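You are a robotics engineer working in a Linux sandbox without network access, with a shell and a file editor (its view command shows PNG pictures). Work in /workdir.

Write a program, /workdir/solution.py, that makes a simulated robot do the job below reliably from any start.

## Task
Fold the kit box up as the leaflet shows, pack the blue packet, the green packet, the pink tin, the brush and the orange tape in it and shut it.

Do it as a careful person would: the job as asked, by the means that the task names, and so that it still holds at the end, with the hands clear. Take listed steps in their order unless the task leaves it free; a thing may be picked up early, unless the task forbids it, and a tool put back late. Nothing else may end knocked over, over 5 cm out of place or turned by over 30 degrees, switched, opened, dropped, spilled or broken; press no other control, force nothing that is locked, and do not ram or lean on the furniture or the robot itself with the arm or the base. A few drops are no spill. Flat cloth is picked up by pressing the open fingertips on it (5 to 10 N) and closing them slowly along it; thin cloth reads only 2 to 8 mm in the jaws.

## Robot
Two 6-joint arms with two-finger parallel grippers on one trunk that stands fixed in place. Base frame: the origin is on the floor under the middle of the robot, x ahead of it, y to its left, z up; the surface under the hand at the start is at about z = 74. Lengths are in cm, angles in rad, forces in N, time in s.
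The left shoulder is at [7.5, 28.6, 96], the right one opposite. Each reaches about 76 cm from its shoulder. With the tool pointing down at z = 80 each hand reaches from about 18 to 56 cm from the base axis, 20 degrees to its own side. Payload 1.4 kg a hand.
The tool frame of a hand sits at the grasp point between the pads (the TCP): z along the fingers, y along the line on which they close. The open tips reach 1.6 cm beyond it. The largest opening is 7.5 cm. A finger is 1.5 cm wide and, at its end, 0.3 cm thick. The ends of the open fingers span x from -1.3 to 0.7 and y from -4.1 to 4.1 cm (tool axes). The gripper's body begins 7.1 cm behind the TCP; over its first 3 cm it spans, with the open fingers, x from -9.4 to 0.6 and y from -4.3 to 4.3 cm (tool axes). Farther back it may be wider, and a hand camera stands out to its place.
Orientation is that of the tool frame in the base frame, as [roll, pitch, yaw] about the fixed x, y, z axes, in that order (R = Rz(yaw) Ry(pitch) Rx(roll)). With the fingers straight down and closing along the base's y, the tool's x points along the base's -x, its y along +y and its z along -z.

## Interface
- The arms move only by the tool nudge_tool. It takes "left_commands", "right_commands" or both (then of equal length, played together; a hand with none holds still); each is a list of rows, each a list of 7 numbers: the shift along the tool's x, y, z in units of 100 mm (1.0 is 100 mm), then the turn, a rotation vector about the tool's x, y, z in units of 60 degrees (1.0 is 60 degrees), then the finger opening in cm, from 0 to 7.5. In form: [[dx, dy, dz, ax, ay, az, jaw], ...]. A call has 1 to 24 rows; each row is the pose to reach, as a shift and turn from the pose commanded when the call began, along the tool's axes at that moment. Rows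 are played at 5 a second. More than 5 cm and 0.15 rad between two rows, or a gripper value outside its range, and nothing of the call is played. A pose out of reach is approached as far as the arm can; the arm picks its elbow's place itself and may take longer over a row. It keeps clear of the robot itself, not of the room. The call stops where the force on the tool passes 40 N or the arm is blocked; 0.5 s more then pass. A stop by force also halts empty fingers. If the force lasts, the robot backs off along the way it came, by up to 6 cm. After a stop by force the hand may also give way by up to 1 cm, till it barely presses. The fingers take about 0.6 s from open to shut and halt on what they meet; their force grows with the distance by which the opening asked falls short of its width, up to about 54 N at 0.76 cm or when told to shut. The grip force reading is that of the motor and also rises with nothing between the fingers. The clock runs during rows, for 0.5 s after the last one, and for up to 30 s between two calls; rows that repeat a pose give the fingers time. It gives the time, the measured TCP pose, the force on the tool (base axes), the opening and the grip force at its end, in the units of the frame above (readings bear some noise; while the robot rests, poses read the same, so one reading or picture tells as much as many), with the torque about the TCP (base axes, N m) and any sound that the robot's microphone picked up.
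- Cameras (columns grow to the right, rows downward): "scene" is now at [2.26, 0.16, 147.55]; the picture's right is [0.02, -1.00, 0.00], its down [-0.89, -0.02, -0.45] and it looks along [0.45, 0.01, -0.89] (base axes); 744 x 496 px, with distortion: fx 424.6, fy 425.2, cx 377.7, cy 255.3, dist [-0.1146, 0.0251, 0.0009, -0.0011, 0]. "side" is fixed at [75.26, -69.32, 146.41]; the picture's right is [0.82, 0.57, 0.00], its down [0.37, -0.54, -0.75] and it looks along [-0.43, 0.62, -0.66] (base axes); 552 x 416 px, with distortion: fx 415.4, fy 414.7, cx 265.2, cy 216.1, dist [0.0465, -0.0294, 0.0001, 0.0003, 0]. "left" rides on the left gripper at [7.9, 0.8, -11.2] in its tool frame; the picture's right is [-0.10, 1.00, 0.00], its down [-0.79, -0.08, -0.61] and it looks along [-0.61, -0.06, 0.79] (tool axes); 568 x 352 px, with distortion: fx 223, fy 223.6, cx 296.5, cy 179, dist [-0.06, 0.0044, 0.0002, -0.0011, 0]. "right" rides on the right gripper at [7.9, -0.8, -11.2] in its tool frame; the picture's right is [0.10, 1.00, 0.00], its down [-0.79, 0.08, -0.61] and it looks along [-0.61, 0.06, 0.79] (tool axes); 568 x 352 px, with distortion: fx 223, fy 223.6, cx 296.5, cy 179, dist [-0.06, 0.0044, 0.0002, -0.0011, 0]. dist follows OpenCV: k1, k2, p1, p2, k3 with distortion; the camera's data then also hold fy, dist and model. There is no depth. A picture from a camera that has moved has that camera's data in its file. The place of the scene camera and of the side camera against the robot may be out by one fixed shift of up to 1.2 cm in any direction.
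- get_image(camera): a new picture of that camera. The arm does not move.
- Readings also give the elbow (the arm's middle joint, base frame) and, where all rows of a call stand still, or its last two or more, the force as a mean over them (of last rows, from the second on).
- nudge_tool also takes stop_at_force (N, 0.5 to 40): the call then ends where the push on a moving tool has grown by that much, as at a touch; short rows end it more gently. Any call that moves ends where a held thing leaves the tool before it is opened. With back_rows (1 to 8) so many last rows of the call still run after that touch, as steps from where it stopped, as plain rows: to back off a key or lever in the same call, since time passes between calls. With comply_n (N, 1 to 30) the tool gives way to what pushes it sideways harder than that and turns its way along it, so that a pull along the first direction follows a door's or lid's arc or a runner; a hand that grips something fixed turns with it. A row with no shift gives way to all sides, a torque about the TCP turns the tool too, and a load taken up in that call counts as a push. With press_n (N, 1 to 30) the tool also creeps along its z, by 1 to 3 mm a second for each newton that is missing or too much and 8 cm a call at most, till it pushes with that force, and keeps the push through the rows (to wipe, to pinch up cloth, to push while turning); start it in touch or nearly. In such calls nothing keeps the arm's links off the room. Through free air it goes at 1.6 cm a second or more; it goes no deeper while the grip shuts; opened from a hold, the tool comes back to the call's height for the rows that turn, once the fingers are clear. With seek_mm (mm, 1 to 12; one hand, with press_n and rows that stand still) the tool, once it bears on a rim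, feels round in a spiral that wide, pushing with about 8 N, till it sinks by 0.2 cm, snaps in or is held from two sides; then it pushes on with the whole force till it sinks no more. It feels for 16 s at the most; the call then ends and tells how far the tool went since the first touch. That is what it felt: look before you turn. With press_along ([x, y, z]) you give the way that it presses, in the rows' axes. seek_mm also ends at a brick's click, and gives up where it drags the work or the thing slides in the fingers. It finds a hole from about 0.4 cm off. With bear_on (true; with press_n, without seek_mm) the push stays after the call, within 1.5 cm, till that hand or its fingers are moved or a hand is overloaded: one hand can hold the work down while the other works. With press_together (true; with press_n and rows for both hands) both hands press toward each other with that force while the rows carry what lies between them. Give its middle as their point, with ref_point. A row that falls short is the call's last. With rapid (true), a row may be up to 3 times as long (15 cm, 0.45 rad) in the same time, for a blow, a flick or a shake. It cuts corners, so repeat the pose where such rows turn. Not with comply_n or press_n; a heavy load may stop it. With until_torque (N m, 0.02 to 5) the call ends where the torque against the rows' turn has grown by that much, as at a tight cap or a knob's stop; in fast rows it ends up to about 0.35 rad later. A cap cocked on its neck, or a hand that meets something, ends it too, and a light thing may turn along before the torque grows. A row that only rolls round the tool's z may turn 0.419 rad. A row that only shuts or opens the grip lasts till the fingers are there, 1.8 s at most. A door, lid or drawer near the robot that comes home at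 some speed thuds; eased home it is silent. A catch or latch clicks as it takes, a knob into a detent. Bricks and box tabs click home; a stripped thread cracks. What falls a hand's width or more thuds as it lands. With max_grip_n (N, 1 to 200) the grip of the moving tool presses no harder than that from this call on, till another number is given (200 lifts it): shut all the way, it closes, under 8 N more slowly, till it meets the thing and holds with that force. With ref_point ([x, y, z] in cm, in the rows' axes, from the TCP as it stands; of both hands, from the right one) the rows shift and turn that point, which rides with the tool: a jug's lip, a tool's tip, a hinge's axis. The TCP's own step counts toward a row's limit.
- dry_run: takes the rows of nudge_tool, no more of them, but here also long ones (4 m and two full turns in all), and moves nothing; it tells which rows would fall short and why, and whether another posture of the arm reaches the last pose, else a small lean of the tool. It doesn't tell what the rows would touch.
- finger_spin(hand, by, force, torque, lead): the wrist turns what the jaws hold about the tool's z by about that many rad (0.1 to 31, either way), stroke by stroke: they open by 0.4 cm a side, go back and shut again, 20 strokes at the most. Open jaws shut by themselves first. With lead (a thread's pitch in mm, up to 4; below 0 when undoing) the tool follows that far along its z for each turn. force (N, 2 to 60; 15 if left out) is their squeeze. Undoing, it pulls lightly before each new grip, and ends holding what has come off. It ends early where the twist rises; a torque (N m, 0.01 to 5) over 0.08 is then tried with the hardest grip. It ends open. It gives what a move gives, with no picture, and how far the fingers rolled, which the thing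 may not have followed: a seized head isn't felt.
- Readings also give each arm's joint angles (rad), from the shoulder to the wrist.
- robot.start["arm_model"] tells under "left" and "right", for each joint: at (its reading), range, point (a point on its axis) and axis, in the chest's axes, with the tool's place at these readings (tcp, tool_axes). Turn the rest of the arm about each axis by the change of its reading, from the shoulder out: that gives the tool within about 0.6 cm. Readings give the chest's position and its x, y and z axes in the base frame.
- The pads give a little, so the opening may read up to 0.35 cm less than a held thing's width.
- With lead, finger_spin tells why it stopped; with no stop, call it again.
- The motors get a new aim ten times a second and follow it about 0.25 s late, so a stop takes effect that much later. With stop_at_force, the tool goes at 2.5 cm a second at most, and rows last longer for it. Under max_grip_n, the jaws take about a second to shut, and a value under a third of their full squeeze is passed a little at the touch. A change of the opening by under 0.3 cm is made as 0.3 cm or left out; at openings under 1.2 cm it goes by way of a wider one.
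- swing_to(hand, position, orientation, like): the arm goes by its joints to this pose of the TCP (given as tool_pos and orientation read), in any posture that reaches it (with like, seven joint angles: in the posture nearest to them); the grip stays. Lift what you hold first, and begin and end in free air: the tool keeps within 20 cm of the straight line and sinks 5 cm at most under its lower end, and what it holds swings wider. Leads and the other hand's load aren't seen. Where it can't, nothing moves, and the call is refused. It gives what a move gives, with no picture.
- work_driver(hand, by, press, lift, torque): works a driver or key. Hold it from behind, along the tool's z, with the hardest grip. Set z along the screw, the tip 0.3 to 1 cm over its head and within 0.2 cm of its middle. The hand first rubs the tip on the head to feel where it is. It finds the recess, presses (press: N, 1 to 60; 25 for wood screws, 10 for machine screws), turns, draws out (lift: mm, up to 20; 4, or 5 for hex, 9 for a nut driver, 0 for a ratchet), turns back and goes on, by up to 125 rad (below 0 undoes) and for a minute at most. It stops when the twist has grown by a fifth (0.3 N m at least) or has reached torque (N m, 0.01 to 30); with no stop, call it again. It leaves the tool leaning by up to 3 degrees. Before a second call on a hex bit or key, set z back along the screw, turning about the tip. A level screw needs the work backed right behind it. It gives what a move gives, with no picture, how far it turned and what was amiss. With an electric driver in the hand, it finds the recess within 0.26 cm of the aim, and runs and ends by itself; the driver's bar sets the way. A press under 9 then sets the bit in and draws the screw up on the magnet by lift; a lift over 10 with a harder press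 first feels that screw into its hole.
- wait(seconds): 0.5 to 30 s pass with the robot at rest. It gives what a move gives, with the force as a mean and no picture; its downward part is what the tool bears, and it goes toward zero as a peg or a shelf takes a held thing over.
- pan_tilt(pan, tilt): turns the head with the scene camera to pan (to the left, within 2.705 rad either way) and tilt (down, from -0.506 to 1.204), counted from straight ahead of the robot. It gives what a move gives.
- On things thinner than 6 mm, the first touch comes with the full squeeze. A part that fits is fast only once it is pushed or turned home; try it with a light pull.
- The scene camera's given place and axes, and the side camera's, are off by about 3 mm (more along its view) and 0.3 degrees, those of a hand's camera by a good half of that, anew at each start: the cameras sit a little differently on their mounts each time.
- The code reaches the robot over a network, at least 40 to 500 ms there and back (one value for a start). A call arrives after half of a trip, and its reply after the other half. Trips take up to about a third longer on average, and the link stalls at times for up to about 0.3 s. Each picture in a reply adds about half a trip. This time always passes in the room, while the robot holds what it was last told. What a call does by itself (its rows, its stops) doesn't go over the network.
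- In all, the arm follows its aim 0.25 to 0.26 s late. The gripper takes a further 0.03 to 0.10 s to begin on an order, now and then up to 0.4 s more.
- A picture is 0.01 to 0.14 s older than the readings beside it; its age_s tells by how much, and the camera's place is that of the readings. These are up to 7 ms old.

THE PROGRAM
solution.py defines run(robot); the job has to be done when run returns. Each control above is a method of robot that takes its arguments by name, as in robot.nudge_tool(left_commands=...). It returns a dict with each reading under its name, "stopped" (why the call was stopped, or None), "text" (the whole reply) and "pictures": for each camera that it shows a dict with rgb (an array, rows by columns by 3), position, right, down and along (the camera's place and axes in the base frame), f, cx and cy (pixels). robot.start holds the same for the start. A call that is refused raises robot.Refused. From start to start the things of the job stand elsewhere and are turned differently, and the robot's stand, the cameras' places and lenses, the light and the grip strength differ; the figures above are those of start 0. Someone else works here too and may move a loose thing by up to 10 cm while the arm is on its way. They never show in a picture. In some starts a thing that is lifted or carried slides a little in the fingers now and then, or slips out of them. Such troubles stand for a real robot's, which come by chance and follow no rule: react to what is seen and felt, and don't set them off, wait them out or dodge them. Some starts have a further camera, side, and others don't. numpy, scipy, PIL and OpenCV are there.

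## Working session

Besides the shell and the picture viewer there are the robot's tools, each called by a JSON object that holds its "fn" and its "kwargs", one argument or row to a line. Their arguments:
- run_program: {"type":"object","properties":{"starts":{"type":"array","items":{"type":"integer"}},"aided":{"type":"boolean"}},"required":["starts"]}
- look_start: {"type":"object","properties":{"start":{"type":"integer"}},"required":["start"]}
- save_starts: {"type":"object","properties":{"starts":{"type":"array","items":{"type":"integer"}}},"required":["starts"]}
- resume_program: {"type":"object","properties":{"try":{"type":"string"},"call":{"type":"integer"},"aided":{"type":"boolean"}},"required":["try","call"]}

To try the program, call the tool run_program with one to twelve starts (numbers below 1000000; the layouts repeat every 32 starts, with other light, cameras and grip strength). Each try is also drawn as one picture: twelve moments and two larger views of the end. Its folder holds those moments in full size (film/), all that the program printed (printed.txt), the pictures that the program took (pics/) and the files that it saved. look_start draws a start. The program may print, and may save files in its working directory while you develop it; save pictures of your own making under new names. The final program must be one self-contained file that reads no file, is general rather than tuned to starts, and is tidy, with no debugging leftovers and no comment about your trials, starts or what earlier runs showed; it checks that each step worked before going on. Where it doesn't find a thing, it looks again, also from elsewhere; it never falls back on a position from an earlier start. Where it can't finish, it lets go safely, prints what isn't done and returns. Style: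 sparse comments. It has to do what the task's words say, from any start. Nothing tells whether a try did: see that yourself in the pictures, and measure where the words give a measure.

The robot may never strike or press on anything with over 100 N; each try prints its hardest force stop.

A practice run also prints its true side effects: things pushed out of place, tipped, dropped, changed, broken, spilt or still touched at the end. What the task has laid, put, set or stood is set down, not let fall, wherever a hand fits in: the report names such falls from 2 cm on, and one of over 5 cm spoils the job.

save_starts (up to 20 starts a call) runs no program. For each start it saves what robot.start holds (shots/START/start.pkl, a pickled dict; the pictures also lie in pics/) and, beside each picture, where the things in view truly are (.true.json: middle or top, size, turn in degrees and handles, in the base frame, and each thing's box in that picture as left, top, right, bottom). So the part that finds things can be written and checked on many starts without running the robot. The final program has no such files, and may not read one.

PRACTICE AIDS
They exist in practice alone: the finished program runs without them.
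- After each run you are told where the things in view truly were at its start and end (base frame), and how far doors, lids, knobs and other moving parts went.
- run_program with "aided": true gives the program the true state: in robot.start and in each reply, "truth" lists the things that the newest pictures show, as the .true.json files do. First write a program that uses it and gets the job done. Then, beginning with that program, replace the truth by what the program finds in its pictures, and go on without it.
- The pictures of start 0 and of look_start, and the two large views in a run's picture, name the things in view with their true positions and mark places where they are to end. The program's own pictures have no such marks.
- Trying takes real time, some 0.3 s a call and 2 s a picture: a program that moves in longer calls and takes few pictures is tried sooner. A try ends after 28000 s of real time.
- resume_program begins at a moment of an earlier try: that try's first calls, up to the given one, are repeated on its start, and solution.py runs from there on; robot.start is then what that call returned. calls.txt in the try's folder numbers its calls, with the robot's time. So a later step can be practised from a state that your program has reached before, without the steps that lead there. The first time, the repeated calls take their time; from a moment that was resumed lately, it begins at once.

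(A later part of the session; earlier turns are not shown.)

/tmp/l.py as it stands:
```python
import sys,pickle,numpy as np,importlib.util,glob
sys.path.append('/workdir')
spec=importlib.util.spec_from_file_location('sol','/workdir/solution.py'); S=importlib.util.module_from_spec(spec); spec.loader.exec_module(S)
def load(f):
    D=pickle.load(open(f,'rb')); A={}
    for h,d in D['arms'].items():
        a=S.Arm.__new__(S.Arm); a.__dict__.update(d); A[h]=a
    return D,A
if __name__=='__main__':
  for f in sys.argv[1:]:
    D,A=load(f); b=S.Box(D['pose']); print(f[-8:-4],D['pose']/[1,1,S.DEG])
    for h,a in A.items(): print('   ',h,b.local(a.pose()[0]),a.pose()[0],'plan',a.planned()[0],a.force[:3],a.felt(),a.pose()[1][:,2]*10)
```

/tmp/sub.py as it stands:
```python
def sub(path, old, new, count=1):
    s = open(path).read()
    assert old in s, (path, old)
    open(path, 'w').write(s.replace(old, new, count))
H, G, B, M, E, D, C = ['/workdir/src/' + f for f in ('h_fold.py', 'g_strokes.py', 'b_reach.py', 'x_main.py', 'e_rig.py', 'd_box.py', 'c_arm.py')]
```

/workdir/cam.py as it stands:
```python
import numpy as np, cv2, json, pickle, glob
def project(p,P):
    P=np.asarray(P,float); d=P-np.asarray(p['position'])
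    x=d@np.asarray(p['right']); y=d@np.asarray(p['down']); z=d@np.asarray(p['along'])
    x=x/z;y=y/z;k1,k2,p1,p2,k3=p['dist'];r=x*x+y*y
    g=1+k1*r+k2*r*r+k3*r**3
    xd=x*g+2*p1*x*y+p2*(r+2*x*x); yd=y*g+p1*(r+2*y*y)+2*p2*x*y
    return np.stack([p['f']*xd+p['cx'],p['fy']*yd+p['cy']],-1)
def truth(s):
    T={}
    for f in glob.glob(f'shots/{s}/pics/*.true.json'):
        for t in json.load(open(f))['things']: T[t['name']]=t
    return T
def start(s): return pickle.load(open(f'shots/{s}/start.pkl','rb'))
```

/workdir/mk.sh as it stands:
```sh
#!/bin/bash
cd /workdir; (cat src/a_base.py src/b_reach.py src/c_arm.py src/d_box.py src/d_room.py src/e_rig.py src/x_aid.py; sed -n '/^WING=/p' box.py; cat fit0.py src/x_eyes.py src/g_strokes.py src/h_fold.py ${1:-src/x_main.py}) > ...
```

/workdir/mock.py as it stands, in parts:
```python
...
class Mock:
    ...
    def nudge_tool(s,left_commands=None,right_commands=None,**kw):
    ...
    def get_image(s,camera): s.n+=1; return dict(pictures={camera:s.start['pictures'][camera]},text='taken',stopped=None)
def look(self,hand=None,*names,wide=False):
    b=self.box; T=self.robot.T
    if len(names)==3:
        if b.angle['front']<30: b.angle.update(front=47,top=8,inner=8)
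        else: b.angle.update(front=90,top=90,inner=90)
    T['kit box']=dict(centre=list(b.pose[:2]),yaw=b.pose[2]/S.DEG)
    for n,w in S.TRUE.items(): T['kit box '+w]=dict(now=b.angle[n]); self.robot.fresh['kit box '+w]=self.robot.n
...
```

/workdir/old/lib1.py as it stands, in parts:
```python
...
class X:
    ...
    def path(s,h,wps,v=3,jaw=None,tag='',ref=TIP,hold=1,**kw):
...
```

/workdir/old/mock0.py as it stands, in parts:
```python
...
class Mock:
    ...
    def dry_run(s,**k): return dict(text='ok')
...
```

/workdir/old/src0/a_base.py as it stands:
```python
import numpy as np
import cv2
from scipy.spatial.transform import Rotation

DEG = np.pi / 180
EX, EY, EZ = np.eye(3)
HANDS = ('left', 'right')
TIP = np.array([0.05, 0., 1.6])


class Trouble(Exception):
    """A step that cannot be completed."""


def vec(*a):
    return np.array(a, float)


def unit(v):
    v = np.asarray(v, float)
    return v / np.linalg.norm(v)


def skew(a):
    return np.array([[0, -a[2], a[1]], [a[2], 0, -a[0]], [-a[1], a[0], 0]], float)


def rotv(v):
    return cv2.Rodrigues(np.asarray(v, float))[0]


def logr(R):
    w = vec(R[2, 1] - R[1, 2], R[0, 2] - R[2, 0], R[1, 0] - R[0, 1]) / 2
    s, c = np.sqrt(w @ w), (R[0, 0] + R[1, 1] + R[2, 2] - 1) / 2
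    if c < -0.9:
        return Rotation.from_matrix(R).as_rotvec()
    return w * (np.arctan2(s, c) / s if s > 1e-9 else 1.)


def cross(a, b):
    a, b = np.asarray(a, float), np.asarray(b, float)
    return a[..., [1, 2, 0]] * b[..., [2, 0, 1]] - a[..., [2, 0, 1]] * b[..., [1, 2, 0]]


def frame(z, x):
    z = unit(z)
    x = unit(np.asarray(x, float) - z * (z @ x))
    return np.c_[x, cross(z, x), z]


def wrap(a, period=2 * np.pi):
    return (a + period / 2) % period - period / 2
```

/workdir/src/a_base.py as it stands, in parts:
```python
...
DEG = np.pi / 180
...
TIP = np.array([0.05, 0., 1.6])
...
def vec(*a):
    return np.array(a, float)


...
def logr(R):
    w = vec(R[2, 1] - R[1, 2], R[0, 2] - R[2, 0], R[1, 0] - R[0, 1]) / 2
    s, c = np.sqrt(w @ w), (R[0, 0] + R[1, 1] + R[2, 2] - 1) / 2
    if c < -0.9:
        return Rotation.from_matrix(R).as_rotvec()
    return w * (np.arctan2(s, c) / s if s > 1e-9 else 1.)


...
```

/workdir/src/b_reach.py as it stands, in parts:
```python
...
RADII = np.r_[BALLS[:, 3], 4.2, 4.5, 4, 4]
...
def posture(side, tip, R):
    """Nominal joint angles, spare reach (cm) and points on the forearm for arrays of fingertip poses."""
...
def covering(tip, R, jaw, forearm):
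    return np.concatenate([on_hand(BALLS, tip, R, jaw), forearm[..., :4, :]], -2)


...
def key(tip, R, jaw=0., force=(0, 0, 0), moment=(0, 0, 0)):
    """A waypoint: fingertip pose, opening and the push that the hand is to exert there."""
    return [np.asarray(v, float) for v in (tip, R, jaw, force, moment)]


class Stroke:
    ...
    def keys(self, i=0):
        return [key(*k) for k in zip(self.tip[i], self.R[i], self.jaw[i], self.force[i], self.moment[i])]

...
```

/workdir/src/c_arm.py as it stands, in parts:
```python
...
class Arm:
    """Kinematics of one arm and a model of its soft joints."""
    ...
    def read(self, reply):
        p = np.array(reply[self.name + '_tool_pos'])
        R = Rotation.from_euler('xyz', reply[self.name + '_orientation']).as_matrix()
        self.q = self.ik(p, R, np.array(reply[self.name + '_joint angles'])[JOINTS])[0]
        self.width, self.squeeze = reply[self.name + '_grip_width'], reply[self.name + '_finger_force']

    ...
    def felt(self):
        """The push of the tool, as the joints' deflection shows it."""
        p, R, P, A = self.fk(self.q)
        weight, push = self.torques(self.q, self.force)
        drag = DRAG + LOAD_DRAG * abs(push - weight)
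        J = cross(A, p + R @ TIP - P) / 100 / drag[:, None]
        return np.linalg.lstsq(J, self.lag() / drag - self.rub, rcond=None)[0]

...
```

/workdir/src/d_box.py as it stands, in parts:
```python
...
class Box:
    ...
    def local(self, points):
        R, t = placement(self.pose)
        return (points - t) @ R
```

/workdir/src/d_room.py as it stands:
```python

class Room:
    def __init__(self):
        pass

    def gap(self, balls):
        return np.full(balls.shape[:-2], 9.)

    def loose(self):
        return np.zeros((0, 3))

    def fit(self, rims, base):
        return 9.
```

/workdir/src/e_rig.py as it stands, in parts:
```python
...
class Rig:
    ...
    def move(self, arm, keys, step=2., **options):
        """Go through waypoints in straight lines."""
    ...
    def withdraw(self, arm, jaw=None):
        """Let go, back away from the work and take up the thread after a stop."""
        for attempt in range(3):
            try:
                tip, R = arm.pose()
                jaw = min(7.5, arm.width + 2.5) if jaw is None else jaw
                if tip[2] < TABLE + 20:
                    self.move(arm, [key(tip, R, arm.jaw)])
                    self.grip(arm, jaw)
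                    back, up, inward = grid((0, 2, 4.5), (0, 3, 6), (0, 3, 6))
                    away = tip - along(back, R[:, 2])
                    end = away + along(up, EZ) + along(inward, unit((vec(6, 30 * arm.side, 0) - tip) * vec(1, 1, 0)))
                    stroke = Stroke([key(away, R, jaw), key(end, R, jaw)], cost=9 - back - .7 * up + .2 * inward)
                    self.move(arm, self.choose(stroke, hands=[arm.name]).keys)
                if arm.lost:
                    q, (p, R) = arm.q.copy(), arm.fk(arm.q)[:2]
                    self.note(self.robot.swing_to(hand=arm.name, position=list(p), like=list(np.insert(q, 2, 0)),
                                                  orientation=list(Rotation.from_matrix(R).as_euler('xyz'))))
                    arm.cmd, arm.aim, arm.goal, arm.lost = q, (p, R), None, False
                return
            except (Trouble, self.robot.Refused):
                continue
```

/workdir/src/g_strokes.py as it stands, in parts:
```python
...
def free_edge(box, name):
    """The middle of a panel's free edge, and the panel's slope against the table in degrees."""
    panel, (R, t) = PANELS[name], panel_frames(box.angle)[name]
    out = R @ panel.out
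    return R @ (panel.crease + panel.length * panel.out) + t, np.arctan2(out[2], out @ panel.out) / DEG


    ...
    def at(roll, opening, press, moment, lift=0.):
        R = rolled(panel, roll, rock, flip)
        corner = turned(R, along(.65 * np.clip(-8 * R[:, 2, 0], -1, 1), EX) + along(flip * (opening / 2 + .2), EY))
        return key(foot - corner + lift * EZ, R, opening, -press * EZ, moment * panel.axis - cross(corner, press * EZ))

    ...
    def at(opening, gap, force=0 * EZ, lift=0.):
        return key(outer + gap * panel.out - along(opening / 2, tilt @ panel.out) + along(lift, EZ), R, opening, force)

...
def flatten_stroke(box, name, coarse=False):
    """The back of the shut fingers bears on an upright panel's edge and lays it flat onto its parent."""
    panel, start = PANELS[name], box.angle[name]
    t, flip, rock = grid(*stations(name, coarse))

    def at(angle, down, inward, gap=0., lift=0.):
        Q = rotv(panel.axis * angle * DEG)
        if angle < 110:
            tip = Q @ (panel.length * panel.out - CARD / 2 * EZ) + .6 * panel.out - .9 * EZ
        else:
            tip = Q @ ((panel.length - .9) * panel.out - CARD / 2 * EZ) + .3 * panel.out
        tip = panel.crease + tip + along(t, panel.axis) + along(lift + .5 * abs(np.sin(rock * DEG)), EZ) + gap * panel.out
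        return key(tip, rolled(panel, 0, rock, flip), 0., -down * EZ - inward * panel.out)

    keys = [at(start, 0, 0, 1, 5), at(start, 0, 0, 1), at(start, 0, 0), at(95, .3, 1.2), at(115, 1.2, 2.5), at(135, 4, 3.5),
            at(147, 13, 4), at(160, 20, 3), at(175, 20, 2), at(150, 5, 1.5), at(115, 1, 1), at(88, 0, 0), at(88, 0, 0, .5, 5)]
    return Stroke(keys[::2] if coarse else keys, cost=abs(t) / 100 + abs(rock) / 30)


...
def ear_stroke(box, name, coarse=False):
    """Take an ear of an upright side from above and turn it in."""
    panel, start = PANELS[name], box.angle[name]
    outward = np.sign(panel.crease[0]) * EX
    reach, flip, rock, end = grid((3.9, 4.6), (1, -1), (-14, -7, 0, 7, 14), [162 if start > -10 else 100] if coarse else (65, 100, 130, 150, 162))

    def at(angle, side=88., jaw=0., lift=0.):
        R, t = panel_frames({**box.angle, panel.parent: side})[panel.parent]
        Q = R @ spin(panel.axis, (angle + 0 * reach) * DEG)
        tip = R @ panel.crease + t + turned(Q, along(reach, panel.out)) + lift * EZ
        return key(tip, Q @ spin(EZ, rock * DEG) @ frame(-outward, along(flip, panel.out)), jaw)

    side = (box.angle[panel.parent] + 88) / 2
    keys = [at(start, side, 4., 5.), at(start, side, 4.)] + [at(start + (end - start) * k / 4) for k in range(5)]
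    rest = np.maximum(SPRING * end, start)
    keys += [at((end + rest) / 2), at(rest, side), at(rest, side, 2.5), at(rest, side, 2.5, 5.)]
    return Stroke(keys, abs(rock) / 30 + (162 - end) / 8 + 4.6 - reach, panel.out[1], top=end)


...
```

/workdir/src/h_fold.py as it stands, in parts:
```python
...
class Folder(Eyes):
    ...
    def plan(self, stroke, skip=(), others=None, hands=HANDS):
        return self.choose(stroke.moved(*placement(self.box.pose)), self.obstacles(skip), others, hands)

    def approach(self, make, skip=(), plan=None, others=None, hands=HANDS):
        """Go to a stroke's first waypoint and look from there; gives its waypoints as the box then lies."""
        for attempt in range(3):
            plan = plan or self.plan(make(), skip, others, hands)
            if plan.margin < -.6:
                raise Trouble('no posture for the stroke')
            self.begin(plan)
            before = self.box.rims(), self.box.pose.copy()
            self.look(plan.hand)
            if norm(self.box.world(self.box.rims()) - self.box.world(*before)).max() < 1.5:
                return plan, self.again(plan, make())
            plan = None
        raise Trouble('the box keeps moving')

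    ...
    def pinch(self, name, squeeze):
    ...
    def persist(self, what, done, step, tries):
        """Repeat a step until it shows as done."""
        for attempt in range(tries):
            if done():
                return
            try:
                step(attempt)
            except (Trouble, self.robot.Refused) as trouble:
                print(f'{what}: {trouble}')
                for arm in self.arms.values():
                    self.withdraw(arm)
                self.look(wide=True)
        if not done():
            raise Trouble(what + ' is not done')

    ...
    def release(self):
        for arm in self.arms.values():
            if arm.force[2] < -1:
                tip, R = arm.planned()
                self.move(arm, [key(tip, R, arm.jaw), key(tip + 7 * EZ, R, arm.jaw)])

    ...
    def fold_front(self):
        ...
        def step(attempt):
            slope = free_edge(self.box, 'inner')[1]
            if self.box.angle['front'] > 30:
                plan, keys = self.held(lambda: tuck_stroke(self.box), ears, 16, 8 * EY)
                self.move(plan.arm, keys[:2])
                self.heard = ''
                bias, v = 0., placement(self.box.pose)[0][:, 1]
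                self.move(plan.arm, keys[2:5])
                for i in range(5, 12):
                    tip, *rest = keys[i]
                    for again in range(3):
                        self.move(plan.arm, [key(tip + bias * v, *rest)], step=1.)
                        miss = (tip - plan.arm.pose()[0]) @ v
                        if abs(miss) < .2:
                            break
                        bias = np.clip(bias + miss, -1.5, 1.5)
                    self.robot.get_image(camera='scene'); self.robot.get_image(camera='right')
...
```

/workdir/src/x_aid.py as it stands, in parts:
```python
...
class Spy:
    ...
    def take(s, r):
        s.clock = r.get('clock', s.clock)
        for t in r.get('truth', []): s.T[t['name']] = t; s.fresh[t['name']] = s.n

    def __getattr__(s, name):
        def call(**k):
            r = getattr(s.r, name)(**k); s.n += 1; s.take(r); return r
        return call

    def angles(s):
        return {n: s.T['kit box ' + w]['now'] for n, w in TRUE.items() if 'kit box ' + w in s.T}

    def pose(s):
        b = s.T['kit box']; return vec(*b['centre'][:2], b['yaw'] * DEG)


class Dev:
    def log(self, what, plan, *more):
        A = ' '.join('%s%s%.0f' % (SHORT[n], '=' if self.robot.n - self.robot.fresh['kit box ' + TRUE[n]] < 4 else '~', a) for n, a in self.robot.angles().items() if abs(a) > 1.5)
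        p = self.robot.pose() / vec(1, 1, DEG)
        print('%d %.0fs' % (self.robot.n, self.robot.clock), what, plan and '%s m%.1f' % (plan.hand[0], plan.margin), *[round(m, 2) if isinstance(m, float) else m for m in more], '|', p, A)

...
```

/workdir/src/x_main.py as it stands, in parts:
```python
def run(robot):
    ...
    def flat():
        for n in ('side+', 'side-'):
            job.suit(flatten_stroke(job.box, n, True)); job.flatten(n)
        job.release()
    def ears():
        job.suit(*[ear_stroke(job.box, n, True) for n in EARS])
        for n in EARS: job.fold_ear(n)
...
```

```bash
cd /workdir; cat > /tmp/p.py <<'E'
from sys import path; path.append('/tmp')
from sub import *
sub(G,"at(147, 13, 4), at(160, 20, 3), at(175, 20, 2)","at(147, 13, 4), at(160, 21, 4), at(175, 26, 4)")
sub(G,"keys += [at((end + rest) / 2), at(rest, side), at(rest, side, 2.5), at(rest, side, 2.5, 5.)]",
      "keys += [at((end + rest) / 2), at(rest, 94), at(rest, 92, 2.5), at(rest, 92, 2.5, 5.)]")
s=open(H).read()
a=s.index("                for i in range(5, 12):"); b=s.index("                self.look(plan.hand)\n                self.log('tuck', plan, plan.arm.width")
s=s[:a]+"""                for i in range(5, 7):
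                    tip, *rest = keys[i]
                    for again in range(3):
                        self.move(plan.arm, [key(tip + bias * v, *rest)], step=1.)
                        miss = (tip - plan.arm.pose()[0]) @ v
                        if abs(miss) < .2:
                            break
                        bias = np.clip(bias + miss, -1.5, 1.5)
                    self.robot.get_image(camera='scene'); self.robot.get_image(camera='right')
                    self.log('tuck', plan, i, again, bias, self.box.local(plan.arm.pose()[0])[1:], self.box.local(keys[i][0])[1:], plan.arm.width, plan.arm.felt())
                self.move(plan.arm, [key(tip + bias * v, *rest) for tip, *rest in keys[7:13]], step=1., hold=6, max_grip_n=30)
"""+s[b:]
s=s.replace("""                for arm in self.arms.values():
                    self.withdraw(arm)
""","""                for arm in sorted(self.arms.values(), key=lambda arm: arm.jaw + arm.width, reverse=True):
                    self.withdraw(arm)
""")
open(H,'w').write(s)
sub(E,"jaw = min(7.5, arm.width + 2.5) if jaw is None else jaw","jaw = min(7.5, 2 * arm.width + 2.5) if jaw is None else jaw")
sub(M,"""        job.release()
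    def ears():""","""        job.release()
        job.persist('pinch', lambda: free_edge(job.box, 'inner')[1] > 9, lambda k: job.pinch('inner', (17, 15, 19)[k % 3]), 5)
    def ears():""")
E
python3 /tmp/p.py; ./mk.sh; python3 mock.py 27 2>&1 | grep -v "flat r" | tail -14 | cut -c1-160
```

```text
118 273s ear l m1.3 back ear+ [162.] 0.22 | [38.3 -2.6 -3. ] inn=10 s+=90 be+=84 s-=90
128 304s ear l m1.4 back ear- [162.] 0.22 | [38.3 -2.6 -3. ] inn=10 s+=90 be+=84 s-=90 be-=84
138 336s ear r m3.5 front ear+ [162.] 0.22 | [38.3 -2.6 -3. ] inn=10 s+=90 fe+=84 be+=84 s-=90 be-=84
148 367s ear r m1.9 front ear- [162.] 0.22 | [38.3 -2.6 -3. ] inn=10 s+=90 fe+=84 be+=84 s-=90 fe-=84 be-=84
checkpoint ears call 150
cpu 3
159 391s raise r m2.2 0.22 | [38.3 -2.6 -3. ] inn~10 s+~90 fe+~84 be+~84 s-~90 fe-~84 be-~84
160 394s raise r m2.2 | [38.3 -2.6 -3. ] fro=47 top=8 inn=8 s+=90 fe+=84 be+=84 s-=90 fe-=84 be-=84
168 404s tuck r m5.1 5 2 -0.8 [-9.8  7.3] [-10.4   7.9] 5.2 [-0.7 -1.4  2.6] | [38.3 -2.6 -3. ] fro~47 top~8 inn~8 s+~90 fe+~84 be+~84 s-~90 fe-~84 be-~84
172 406s tuck r m5.1 6 1 -0.49 [-8.4  5.7] [-8.4  6.9] 5.2 [-0.8 -1.3  2.9] | [38.3 -2.6 -3. ] fro~47 top~8 inn~8 s+~90 fe+~84 be+~84 s-~90 fe-~84 be-~84
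173 410s tuck r m5.1 0.22 [] | [38.3 -2.6 -3. ] fro=47 top=8 inn=8 s+=90 fe+=84 be+=84 s-=90 fe-=84 be-=84
checkpoint front call 176
cpu 1
calls 176 time 415
```

{"fn": "resume_program", "kwargs": {
  "try": "034_start27",
  "call": 164,
  "aided": true
}}

```text
start 27: the program crashed; ended at 687 s after 272 calls; force stops 0; side effects: none; picture: runs/042_start27/film.png
truly, at the start (base frame, cm): kit box middle [44.3, -5.6, 74.1], turned 5.0 degrees; blue packet middle [36.0, -42.2, 74.9], turned -77.0 degrees; kit box inside top [44.3, -5.4, 74.3], turned 5.0 degrees; green packet middle [52.5, -47.4, 74.9], turned 61.0 degrees; pink tin middle [57.8, -34.0, 74.8], turned 19.0 degrees; brush middle [42.0, 37.0, 74.9], turned -46.0 degrees; orange tape middle [62.8, 32.6, 74.9], turned -150.0 degrees; kit box lid flap middle [41.6, 28.0, 74.1], turned to 0.0 degrees (shut 90.0, open 0.0); kit box left lid wing middle [30.8, 16.7, 74.1], turned to 0.0 degrees (shut 90.0, open 0.0); kit box lid middle [42.5, 17.3, 74.1], turned to 0.0 degrees (shut 90.0, open 0.0); kit box left front ear middle [32.6, -18.3, 74.1], turned to -0.0 degrees (shut 90.0, open 0.0); kit box inner wall middle [45.7, -23.0, 74.1], turned to -0.0 degrees (shut 90.0, open 0.0); kit box right lid wing middle [54.1, 18.6, 74.1], turned to 0.0 degrees (shut 90.0, open 0.0); kit box wall top middle [45.4, -20.1, 74.1], turned to -0.0 degrees (shut 90.0, open 0.0); kit box left back ear middle [30.7, 5.1, 74.1], turned to 0.0 degrees (shut 90.0, open 0.0)
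truly, at the end (base frame, cm): kit box middle [41.7, -6.8, 74.2], turned 19.0 degrees; blue packet middle [36.0, -42.2, 74.9], turned -77.0 degrees; kit box inside top [41.7, -6.6, 74.3], turned 19.0 degrees; green packet middle [52.5, -47.4, 74.9], turned 61.0 degrees; pink tin middle [57.8, -34.0, 74.8], turned 19.0 degrees; brush middle [42.0, 37.0, 74.9], turned -46.0 degrees; orange tape middle [62.8, 32.6, 74.9], turned -150.0 degrees; kit box left back ear middle [26.9, -0.1, 76.6], turned to -32.8 degrees (shut 90.0, open 0.0); kit box lid middle [34.1, 14.9, 74.1], turned to 0.0 degrees (shut 90.0, open 0.0); kit box left side middle [32.0, -10.2, 76.7], turned to 86.8 degrees (shut 90.0, open 0.0); kit box right lid wing middle [45.0, 19.1, 74.2], turned to 0.5 degrees (shut 90.0, open 0.0); kit box left lid wing middle [23.0, 11.3, 74.2], turned to 0.0 degrees (shut 90.0, open 0.0); kit box lid flap middle [30.5, 25.0, 74.2], turned to 0.1 degrees (shut 90.0, open 0.0); kit box back wall middle [37.8, 4.3, 74.2], turned to -0.0 degrees (shut 90.0, open 0.0); kit box right back ear middle [45.5, 4.7, 76.7], turned to 75.2 degrees (shut 90.0, open 0.0); kit box left front ear middle [34.5, -21.4, 76.6], turned to -28.6 degrees (shut 90.0, open 0.0)
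truly, parts that move: kit box lid flap turns from 90 (shut) to 0 (open) degrees: 0 at the start, 0 to 0.1 on the way, 0.1 at the end; kit box left lid wing turns from 90 (shut) to 0 (open) degrees: 0 at the start, 0 to 0 on the way, 0 at the end; kit box lid turns from 90 (shut) to 0 (open) degrees: 0 at the start, -0.2 to 0.1 on the way, 0 at the end; kit box left front ear turns from 90 (shut) to 0 (open) degrees: -0 at the start, -56.8 to -0 on the way, -28.6 at the end; kit box inner wall turns from 90 (shut) to 0 (open) degrees: -0 at the start, -1.3 to 20.9 on the way, 4.1 at the end; kit box right lid wing turns from 90 (shut) to 0 (open) degrees: 0 at the start, 0 to 0.5 on the way, 0.5 at the end; kit box wall top turns from 90 (shut) to 0 (open) degrees: -0 at the start, -0 to 27.8 on the way, 9.9 at the end; kit box left back ear turns from 90 (shut) to 0 (open) degrees: 0 at the start, -65.8 to 0 on the way, -32.8 at the end
-36 s-=145 fe-=-22 be-=-22
227 355s   flat r m2.2 7 [-6.5 -6.9  1.7] [-6.6 -7.   1.7] 0.0 [  4.4   0.1 -20.9] | [36.2 -4.4 12. ] s+=90 fe+~-33 be+=-36 s-=156 fe-=-57 be-=-63
230 357s   flat r m2.2 8 [-6.6 -6.9  1.4] [-6.3 -7.   0.7] 0.0 [  6.1   1.5 -33.9] | [36.2 -4.4 12. ] s+=90 fe+~-33 be+=-36 s-=157 fe-=-57 be-=-66
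233 360s flatten r m2.2 side- | [36.2 -4.4 12. ] s+=90 fe+~-33 be+=-36 s-=90 fe-=-29 be-=-33
247 390s pinch r m1.9 inner 6.08 4.43 | [36.1 -4.1 12. ] top=4 s+=90 fe+=-33 be+~-36 s-=90 fe-=-29 be-~-33
259 409s pinch r m1.9 inner 6.3 4.57 | [36.  -3.7 12. ] top=6 s+=90 fe+=-33 be+~-36 s-=90 fe-=-29 be-~-33
271 428s pinch r m1.9 inner 6.26 4.97 | [36.  -3.3 12. ] top=9 s+=90 fe+=-33 be+~-36 s-=90 fe-=-29 be-~-33
283 448s pinch r m1.9 inner 6.16 4.64 | [36.  -3.1 12. ] top=10 inn=4 s+=90 fe+=-33 be+~-36 s-=90 fe-=-29 be-~-33
checkpoint flat call 284
cpu 3
292 461s slide r m3.9 [36.  -3.1  0.2] [38.  -9.1  0.2] | [37.8 -9.3 11. ] top=10 inn=4 s+=90 fe+=-33 be+~-36 s-=88 fe-=-29 be-=-33
307 494s ear l m1.3 back ear+ [150.] 0.22 | [37.7 -9.  13. ] top=10 inn=4 s+=90 fe+=-33 be+=76 s-=88 fe-=-29 be-~-33
317 510s slide r m5.6 [37.7 -9.   0.2] [41.7 -9.   0.4] | [41.9 -9.1 19. ] top=10 inn=4 s+=90 fe+=-33 be+~76 s-=87 fe-=-29 be-=-33
folding the back ear-: the right arm stopped: out of reach
folding the back ear-: the right arm stopped: out of reach
folding the back ear-: the right arm stopped: out of reach
folding the back ear-: the right arm stopped: out of reach
folding the back ear-: the right arm stopped: out of reach
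folding the back ear-: the right arm stopped: out of reach
Traceback (most recent call last):
  File "solution.py", line 1264, in run
    t = time.process_time(); f(); job.checkpoint(n); print('cpu %.0f' % (time.process_time() - t))
                             ~^^
  File "solution.py", line 1258, in ears
    for n in EARS: job.fold_ear(n)
                   ~~~~~~~~~~~~^^^
  File "solution.py", line 1199, in fold_ear
    self.persist('folding the ' + name, lambda: self.box.angle[name] > 75, step, 6)
    ~~~~~~~~~~~~^^^^^^^^^^^^^^^^^^^^^^^^^^^^^^^^^^^^^^^^^^^^^^^^^^^^^^^^^^^^^^^^^^^
  File "solution.py", line 1146, in persist
    raise Trouble(what + ' is not done')
<run_path>.Trouble: folding the back ear- is not done
```

```bash
cd /workdir; tail -60 runs/042_start27/calls.txt | tr '\n' ';' | cut -c1-1500; echo; ls runs/042_start27/look* | tail -16 | tr '\n' ' '; ls runs/042_start27/pics | grep png | tail -30 | tr '\n' ' '; python3 /tmp/l.py $(ls runs/042_start27/look* | tail -14 | head -4)
```

```text
377 602.1 s nudge_tool;378 602.9 s swing_to;379 603.0 s get_image;380 609.2 s nudge_tool;381 610.5 s nudge_tool;382 611.6 s nudge_tool;383 611.6 s get_image;384 611.8 s get_image;385 614.3 s nudge_tool;386 619.7 s nudge_tool;387 621.1 s nudge_tool;388 621.2 s get_image;389 621.4 s get_image;390 622.8 s nudge_tool;391 623.6 s nudge_tool;392 624.4 s nudge_tool;393 625.4 s nudge_tool;394 626.4 s nudge_tool;395 627.8 s nudge_tool;396 630.0 s nudge_tool;397 630.8 s swing_to;398 630.9 s get_image;399 637.1 s nudge_tool;400 638.9 s nudge_tool;401 640.1 s nudge_tool;402 640.2 s get_image;403 640.4 s get_image;404 642.8 s nudge_tool;405 648.2 s nudge_tool;406 649.6 s nudge_tool;407 649.7 s get_image;408 649.9 s get_image;409 651.3 s nudge_tool;410 652.1 s nudge_tool;411 653.0 s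 nudge_tool;412 653.8 s nudge_tool;413 654.8 s nudge_tool;414 656.2 s nudge_tool;415 658.4 s nudge_tool;416 659.2 s swing_to;417 659.3 s get_image;418 665.5 s nudge_tool;419 667.1 s nudge_tool;420 668.3 s nudge_tool;421 668.4 s get_image;422 668.5 s get_image;423 671.0 s nudge_tool;424 676.4 s nudge_tool;425 677.8 s nudge_tool;426 677.9 s get_image;427 678.0 s get_image;428 679.3 s nudge_tool;429 680.1 s nudge_tool;430 680.9 s nudge_tool;431 681.9 s nudge_tool;432 682.9 s nudge_tool;433 684.3 s nudge_tool;434 686.5 s nudge_tool;435 687.3 s swing_to;436 687.4 s get_image;

runs/042_start27/look0338.pkl runs/042_start27/look0343.pkl runs/042_start27/look0348.pkl runs/042_start27/look0357.pkl runs/042_start27/look0362.pkl runs/042_start27/look0367.pkl runs/042_start27/look0379.pkl runs/042_start27/look0384.pkl runs/042_start27/look0389.pkl runs/042_start27/look0398.pkl runs/042_start27/look0403.pkl runs/042_start27/look0408.pkl runs/042_start27/look0417.pkl runs/042_start27/look0422.pkl runs/042_start27/look0427.pkl runs/042_start27/look0436.pkl 353_scene.png 354_left.png 358_scene.png 359_right.png 371_scene.png 375_scene.png 376_left.png 380_scene.png 381_right.png 390_scene.png 394_scene.png 395_left.png 399_scene.png 400_right.png 412_scene.png 416_scene.png 417_left.png 421_scene.png 422_right.png 431_scene.png 435_scene.png 436_left.png 440_scene.png 441_right.png 450_scene.png 454_scene.png 455_left.png 459_scene.png 460_right.png 469_scene.png 0348 [41.9 -8.8 19. ]
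    left [ 4.6 22.5  0.2] [38.9 14.  74.2] plan [39.5 13.6 74.3] [ 0.  0. -9.] [ 0.5 -0.1 -8.4] [ 0.7 -2.3 -9.7]
    right [-13.   12.7   7.4] [25.5 -1.  81.4] plan [25.7 -1.  81.7] [0. 0. 0.] [ 0.1 -0.3  1.2] [-1.5  1.6 -9.8]
0357 [41.8 -8.3 19. ]
    left [ 3.5 23.8  8. ] [37.3 15.3 82. ] plan [38.5 15.1 84.4] [0. 0. 0.] [-0.1 -0.6 -5.8] [ 0.2 -1.9 -9.8]
    right [-13.2  12.3   4. ] [25.3 -1.  78. ] plan [25.4 -1.  78. ] [0. 0. 0.] [-0.1 -0.2  1.9] [-1.6  1.6 -9.7]
0362 [41.8 -8.3 19. ]
    left [ 5.1 22.   7.1] [39.5 14.2 81.1] plan [39.4 14.1 81.3] [0. 0. 0.] [-0.1 -0.2 -0.3] [ 0.8 -2.4 -9.7]
    right [-28.4 -25.8  21.7] [ 23.4 -41.9  95.7] plan [ 23.2 -42.   97. ] [0. 0. 0.] [-0.7  1.1 10.5] [ 1.3 -1.  -9.9]
0367 [41.8 -8.3 19. ]
    left [ 4.4 22.5  0.2] [38.6 14.4 74.2] plan [39.4 14.1 74.3] [ 0.  0. -9.] [ 0.6  0.  -8.8] [ 0.6 -2.4 -9.7]
    right [-13.2  12.7   6.8] [25.1 -0.6 80.8] plan [25.6 -0.5 81.7] [0. 0. 0.] [-0.3 -1.4  6.8] [-1.7  1.6 -9.7]
```

View /workdir/runs/042_start27/film.png

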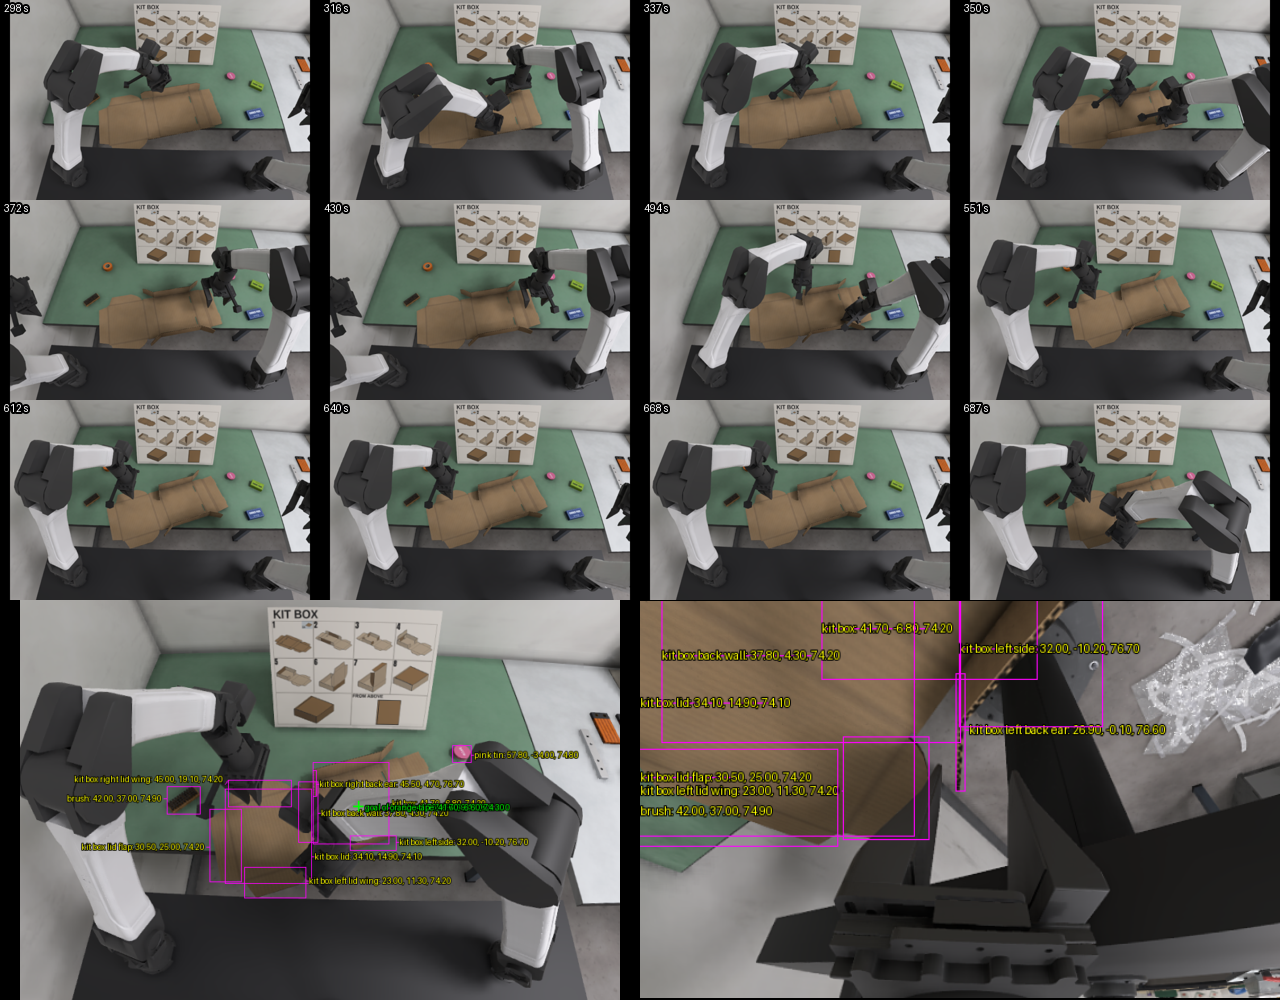

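```bash
cd /workdir; cat > /tmp/probe.py <<'E'

def run(robot):
    D = pickle.load(open('/workdir/runs/042_start27/look0348.pkl', 'rb'))
    a = Arm.__new__(Arm); a.__dict__.update(D['arms']['right'])
    p0, R0 = a.aim
    def dry(p, R):
        r = robot.dry_run(right_commands=[[*(R0.T @ (p - p0) / 10), *(logr(R0.T @ R) / (60 * DEG)), 4.]])
        return r['text']
    for d in ((0, 0, 0), (0, 0, -2), (0, 0, -3), (0, 0, -4), (0, 0, -5), (1, 0, -5), (2, 0, -5), (0, -3, -5), (0, -6, -5)):
        p = p0 + d; tip = p + R0 @ TIP
        q, spare, fore = posture(-1, tip, R0)
        B = covering(tip, R0, 4., fore)
        g = np.hypot(np.maximum(B[:, 0] - 16, 0), np.maximum(B[:, 2] - 90, 0)) - RADII
        print(d, q, spare, g.argmin(), g.min().round(1), B[g.argmin()], dry(p, R0)[:330])
E
./mk.sh /tmp/probe.py
```

```text
(no output)
```

{"fn": "resume_program", "kwargs": {
  "try": "042_start27",
  "call": 348,
  "aided": true
}}

```text
start 27: the program ran to its end; ended at 562 s after 9 calls; force stops 0; side effects: wj kit lid is still touched; picture: runs/043_start27/film.png
truly, at the start (base frame, cm): kit box middle [44.3, -5.6, 74.1], turned 5.0 degrees; blue packet middle [36.0, -42.2, 74.9], turned -77.0 degrees; kit box inside top [44.3, -5.4, 74.3], turned 5.0 degrees; green packet middle [52.5, -47.4, 74.9], turned 61.0 degrees; pink tin middle [57.8, -34.0, 74.8], turned 19.0 degrees; brush middle [42.0, 37.0, 74.9], turned -46.0 degrees; orange tape middle [62.8, 32.6, 74.9], turned -150.0 degrees; kit box lid flap middle [41.6, 28.0, 74.1], turned to 0.0 degrees (shut 90.0, open 0.0); kit box left lid wing middle [30.8, 16.7, 74.1], turned to 0.0 degrees (shut 90.0, open 0.0); kit box lid middle [42.5, 17.3, 74.1], turned to 0.0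 degrees (shut 90.0, open 0.0); kit box left front ear middle [32.6, -18.3, 74.1], turned to -0.0 degrees (shut 90.0, open 0.0); kit box inner wall middle [45.7, -23.0, 74.1], turned to -0.0 degrees (shut 90.0, open 0.0); kit box right lid wing middle [54.1, 18.6, 74.1], turned to 0.0 degrees (shut 90.0, open 0.0); kit box wall top middle [45.4, -20.1, 74.1], turned to -0.0 degrees (shut 90.0, open 0.0); kit box left back ear middle [30.7, 5.1, 74.1], turned to 0.0 degrees (shut 90.0, open 0.0)
truly, at the end (base frame, cm): kit box middle [41.9, -8.8, 74.2], turned 19.0 degrees; blue packet middle [36.0, -42.2, 74.9], turned -77.0 degrees; kit box inside top [41.8, -8.6, 74.3], turned 19.0 degrees; green packet middle [52.5, -47.4, 74.9], turned 61.0 degrees; pink tin middle [57.8, -34.0, 74.8], turned 19.0 degrees; brush middle [42.0, 37.0, 74.9], turned -46.0 degrees; orange tape middle [62.8, 32.6, 74.9], turned -150.0 degrees; kit box lid middle [34.3, 12.9, 74.1], turned to 0.0 degrees (shut 90.0, open 0.0); kit box left back ear middle [27.0, -2.1, 76.6], turned to -32.9 degrees (shut 90.0, open 0.0); kit box right lid wing middle [45.3, 17.1, 74.2], turned to 0.4 degrees (shut 90.0, open 0.0); kit box lid flap middle [30.8, 23.0, 74.1], turned to 0.1 degrees (shut 90.0, open 0.0); kit box back wall middle [38.0, 2.3, 74.1], turned to -0.0 degrees (shut 90.0, open 0.0); kit box right back ear middle [45.7, 2.7, 76.7], turned to 75.6 degrees (shut 90.0, open 0.0); kit box left side middle [32.2, -12.2, 76.7], turned to 86.9 degrees (shut 90.0, open 0.0); kit box left lid wing middle [23.2, 9.3, 74.1], turned to 0.0 degrees (shut 90.0, open 0.0); kit box right side middle [51.5, -5.4, 76.7], turned to 90.0 degrees (shut 90.0, open 0.0)
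truly, parts that move: kit box lid flap turns from 90 (shut) to 0 (open) degrees: 0 at the start, 0 to 0.1 on the way, 0.1 at the end; kit box left lid wing turns from 90 (shut) to 0 (open) degrees: 0 at the start, 0 to 0 on the way, 0 at the end; kit box lid turns from 90 (shut) to 0 (open) degrees: 0 at the start, -0.2 to 0.1 on the way, 0 at the end; kit box left front ear turns from 90 (shut) to 0 (open) degrees: -0 at the start, -56.8 to -0 on the way, -28.7 at the end; kit box inner wall turns from 90 (shut) to 0 (open) degrees: -0 at the start, -1.3 to 20.9 on the way, 4.1 at the end; kit box right lid wing turns from 90 (shut) to 0 (open) degrees: 0 at the start, 0 to 0.5 on the way, 0.4 at the end; kit box wall top turns from 90 (shut) to 0 (open) degrees: -0 at the start, -0 to 27.8 on the way, 9.9 at the end; kit box left back ear turns from 90 (shut) to 0 (open) degrees: 0 at the start, -65.8 to 0 on the way, -32.9 at the end
(0, 0, 0) [ 1.   0.4  1.9  0.7  1.4 -1.6] 10.189998144085965 5 2.0 [19.4  0.3 92.9] every row is in reach
(0, 0, -2) [ 1.   0.4  2.   0.7  1.4 -1.6] 10.189998144085965 5 1.0 [19.4  0.3 90.9] every row is in reach
(0, 0, -3) [ 1.   0.5  2.   0.6  1.4 -1.6] 10.189998144085965 5 0.9 [19.4  0.3 89.9] every row is in reach
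(0, 0, -4) [ 1.   0.5  2.   0.6  1.4 -1.6] 10.189998144085965 5 0.9 [19.4  0.3 88.9] every row is in reach
(0, 0, -5) [ 1.   0.5  2.   0.5  1.4 -1.6] 10.189998144085965 5 0.9 [19.4  0.3 87.9] every row is in reach
(1, 0, -5) [ 1.   0.5  2.   0.6  1.4 -1.6] 9.702382168556412 5 1.9 [20.4  0.3 87.9] every row is in reach
(2, 0, -5) [ 1.   0.5  1.9  0.6  1.4 -1.6] 9.229454468042938 5 2.9 [21.4  0.3 87.9] every row is in reach
(0, -3, -5) [ 1.   0.4  2.1  0.5  1.4 -1.6] 9.184497274946967 5 0.9 [19.4 -2.7 87.9] every row is in reach
(0, -6, -5) [ 0.9  0.4  2.2  0.5  1.4 -1.7] 8.011498596753057 5 0.9 [19.4 -5.7 87.9] every row is in reach
```

```bash
cd /workdir; cat > /tmp/probe.py <<'E'

def run(robot):
    D = pickle.load(open('/workdir/runs/042_start27/look0348.pkl', 'rb'))
    a = Arm.__new__(Arm); a.__dict__.update(D['arms']['right'])
    p0, R0 = a.aim
    for d in (1, 1, 1, 1, 1):
        r = robot.nudge_tool(right_commands=[[*(R0.T @ vec(0, 0, -d) / 10), 0, 0, 0, 4.]] * 2)
        print([l for l in r['text'].split('\n') if not l.startswith(('left_', 'right_', 'chest', 'head', 'clock'))], r['right_tool_pos'])
E
./mk.sh /tmp/probe.py
```

```text
(no output)
```

{"fn": "resume_program", "kwargs": {
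  "try": "042_start27",
  "call": 348,
  "aided": false
}}

```text
start 27: the program ran to its end; ended at 566 s after 5 calls; force stops 0; side effects: wj kit lid is still touched; picture: runs/044_start27/film.png
truly, at the start (base frame, cm): kit box middle [44.3, -5.6, 74.1], turned 5.0 degrees; blue packet middle [36.0, -42.2, 74.9], turned -77.0 degrees; kit box inside top [44.3, -5.4, 74.3], turned 5.0 degrees; green packet middle [52.5, -47.4, 74.9], turned 61.0 degrees; pink tin middle [57.8, -34.0, 74.8], turned 19.0 degrees; brush middle [42.0, 37.0, 74.9], turned -46.0 degrees; orange tape middle [62.8, 32.6, 74.9], turned -150.0 degrees; kit box lid flap middle [41.6, 28.0, 74.1], turned to 0.0 degrees (shut 90.0, open 0.0); kit box left lid wing middle [30.8, 16.7, 74.1], turned to 0.0 degrees (shut 90.0, open 0.0); kit box lid middle [42.5, 17.3, 74.1], turned to 0.0 degrees (shut 90.0, open 0.0); kit box left front ear middle [32.6, -18.3, 74.1], turned to -0.0 degrees (shut 90.0, open 0.0); kit box inner wall middle [45.7, -23.0, 74.1], turned to -0.0 degrees (shut 90.0, open 0.0); kit box right lid wing middle [54.1, 18.6, 74.1], turned to 0.0 degrees (shut 90.0, open 0.0); kit box wall top middle [45.4, -20.1, 74.1], turned to -0.0 degrees (shut 90.0, open 0.0); kit box left back ear middle [30.7, 5.1, 74.1], turned to 0.0 degrees (shut 90.0, open 0.0)
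truly, at the end (base frame, cm): kit box middle [41.9, -8.8, 74.2], turned 19.0 degrees; blue packet middle [36.0, -42.2, 74.9], turned -77.0 degrees; kit box inside top [41.8, -8.6, 74.3], turned 19.0 degrees; green packet middle [52.5, -47.4, 74.9], turned 61.0 degrees; pink tin middle [57.8, -34.0, 74.8], turned 19.0 degrees; brush middle [42.0, 37.0, 74.9], turned -46.0 degrees; orange tape middle [62.8, 32.6, 74.9], turned -150.0 degrees; kit box left back ear middle [27.0, -2.1, 76.6], turned to -32.9 degrees (shut 90.0, open 0.0); kit box lid middle [34.3, 12.9, 74.1], turned to 0.0 degrees (shut 90.0, open 0.0); kit box right lid wing middle [45.3, 17.1, 74.2], turned to 0.4 degrees (shut 90.0, open 0.0); kit box left lid wing middle [23.2, 9.3, 74.1], turned to 0.0 degrees (shut 90.0, open 0.0); kit box lid flap middle [30.8, 23.0, 74.1], turned to 0.1 degrees (shut 90.0, open 0.0); kit box back wall middle [38.0, 2.3, 74.1], turned to -0.0 degrees (shut 90.0, open 0.0); kit box left side middle [32.2, -12.2, 76.7], turned to 86.9 degrees (shut 90.0, open 0.0); kit box right back ear middle [45.7, 2.7, 76.7], turned to 75.6 degrees (shut 90.0, open 0.0); kit box right side middle [51.5, -5.4, 76.7], turned to 90.0 degrees (shut 90.0, open 0.0)
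truly, parts that move: kit box lid flap turns from 90 (shut) to 0 (open) degrees: 0 at the start, 0 to 0.1 on the way, 0.1 at the end; kit box left lid wing turns from 90 (shut) to 0 (open) degrees: 0 at the start, 0 to 0 on the way, 0 at the end; kit box lid turns from 90 (shut) to 0 (open) degrees: 0 at the start, 0 to 0 on the way, 0 at the end; kit box left front ear turns from 90 (shut) to 0 (open) degrees: -0 at the start, -0 to -0 on the way, -0 at the end; kit box inner wall turns from 90 (shut) to 0 (open) degrees: -0 at the start, -0 to -0 on the way, -0 at the end; kit box right lid wing turns from 90 (shut) to 0 (open) degrees: 0 at the start, 0 to 0.4 on the way, 0.4 at the end; kit box wall top turns from 90 (shut) to 0 (open) degrees: -0 at the start, -0 to -0 on the way, -0 at the end; kit box left back ear turns from 90 (shut) to 0 (open) degrees: 0 at the start, -32.9 to 0 on the way, -32.9 at the end
["right joints allow a turn about the tool's z of: [3.84, -0.349]"] [26.37, -0.15, 82.96]
["right joints allow a turn about the tool's z of: [3.84, -0.349]"] [26.41, -0.07, 82.01]
["right joints allow a turn about the tool's z of: [3.84, -0.349]"] [26.41, -0.06, 81.02]
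["right joints allow a turn about the tool's z of: [3.84, -0.349]"] [26.4, -0.03, 80.01]
["right joints allow a turn about the tool's z of: [3.84, -0.349]"] [26.49, 0.03, 79.02]
```

```bash
cd /workdir; sed -n 345,358p runs/042_start27/calls.txt | tr '\n' ';'; cat > /tmp/p.py <<'E'
from sys import path; path.append('/tmp')
from sub import *
sub(G,"at(147, 13, 4), at(160, 21, 4), at(175, 26, 4)","at(147, 13, 4), at(160, 20, 3), at(175, 20, 2)")
sub('/workdir/src/x_aid.py',"s.n += 1; s.take(r); return r","""s.n += 1; s.take(r)
            if name == 'nudge_tool':
                odd = [l for l in r['text'].split('\\n') if not l.startswith(('left_', 'right_', 'chest', 'head', 'clock', 'truth')) and 'joints allow' not in l and l]
                if odd: print('   ', s.n, ' / '.join(odd)[:400])
            return r""")
E
python3 /tmp/p.py; ./mk.sh; python3 mock.py 27 2>&1 | tail -2 | cut -c1-160
```

```text
345 559.3 s nudge_tool;346 560.7 s nudge_tool;347 560.8 s get_image;348 561.0 s get_image;349 562.5 s nudge_tool;350 563.2 s nudge_tool;351 564.0 s nudge_tool;352 564.9 s nudge_tool;353 565.9 s nudge_tool;354 567.3 s nudge_tool;355 569.5 s nudge_tool;356 570.3 s swing_to;357 570.4 s get_image;358 576.6 s nudge_tool;cpu 1
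calls 176 time 414
```

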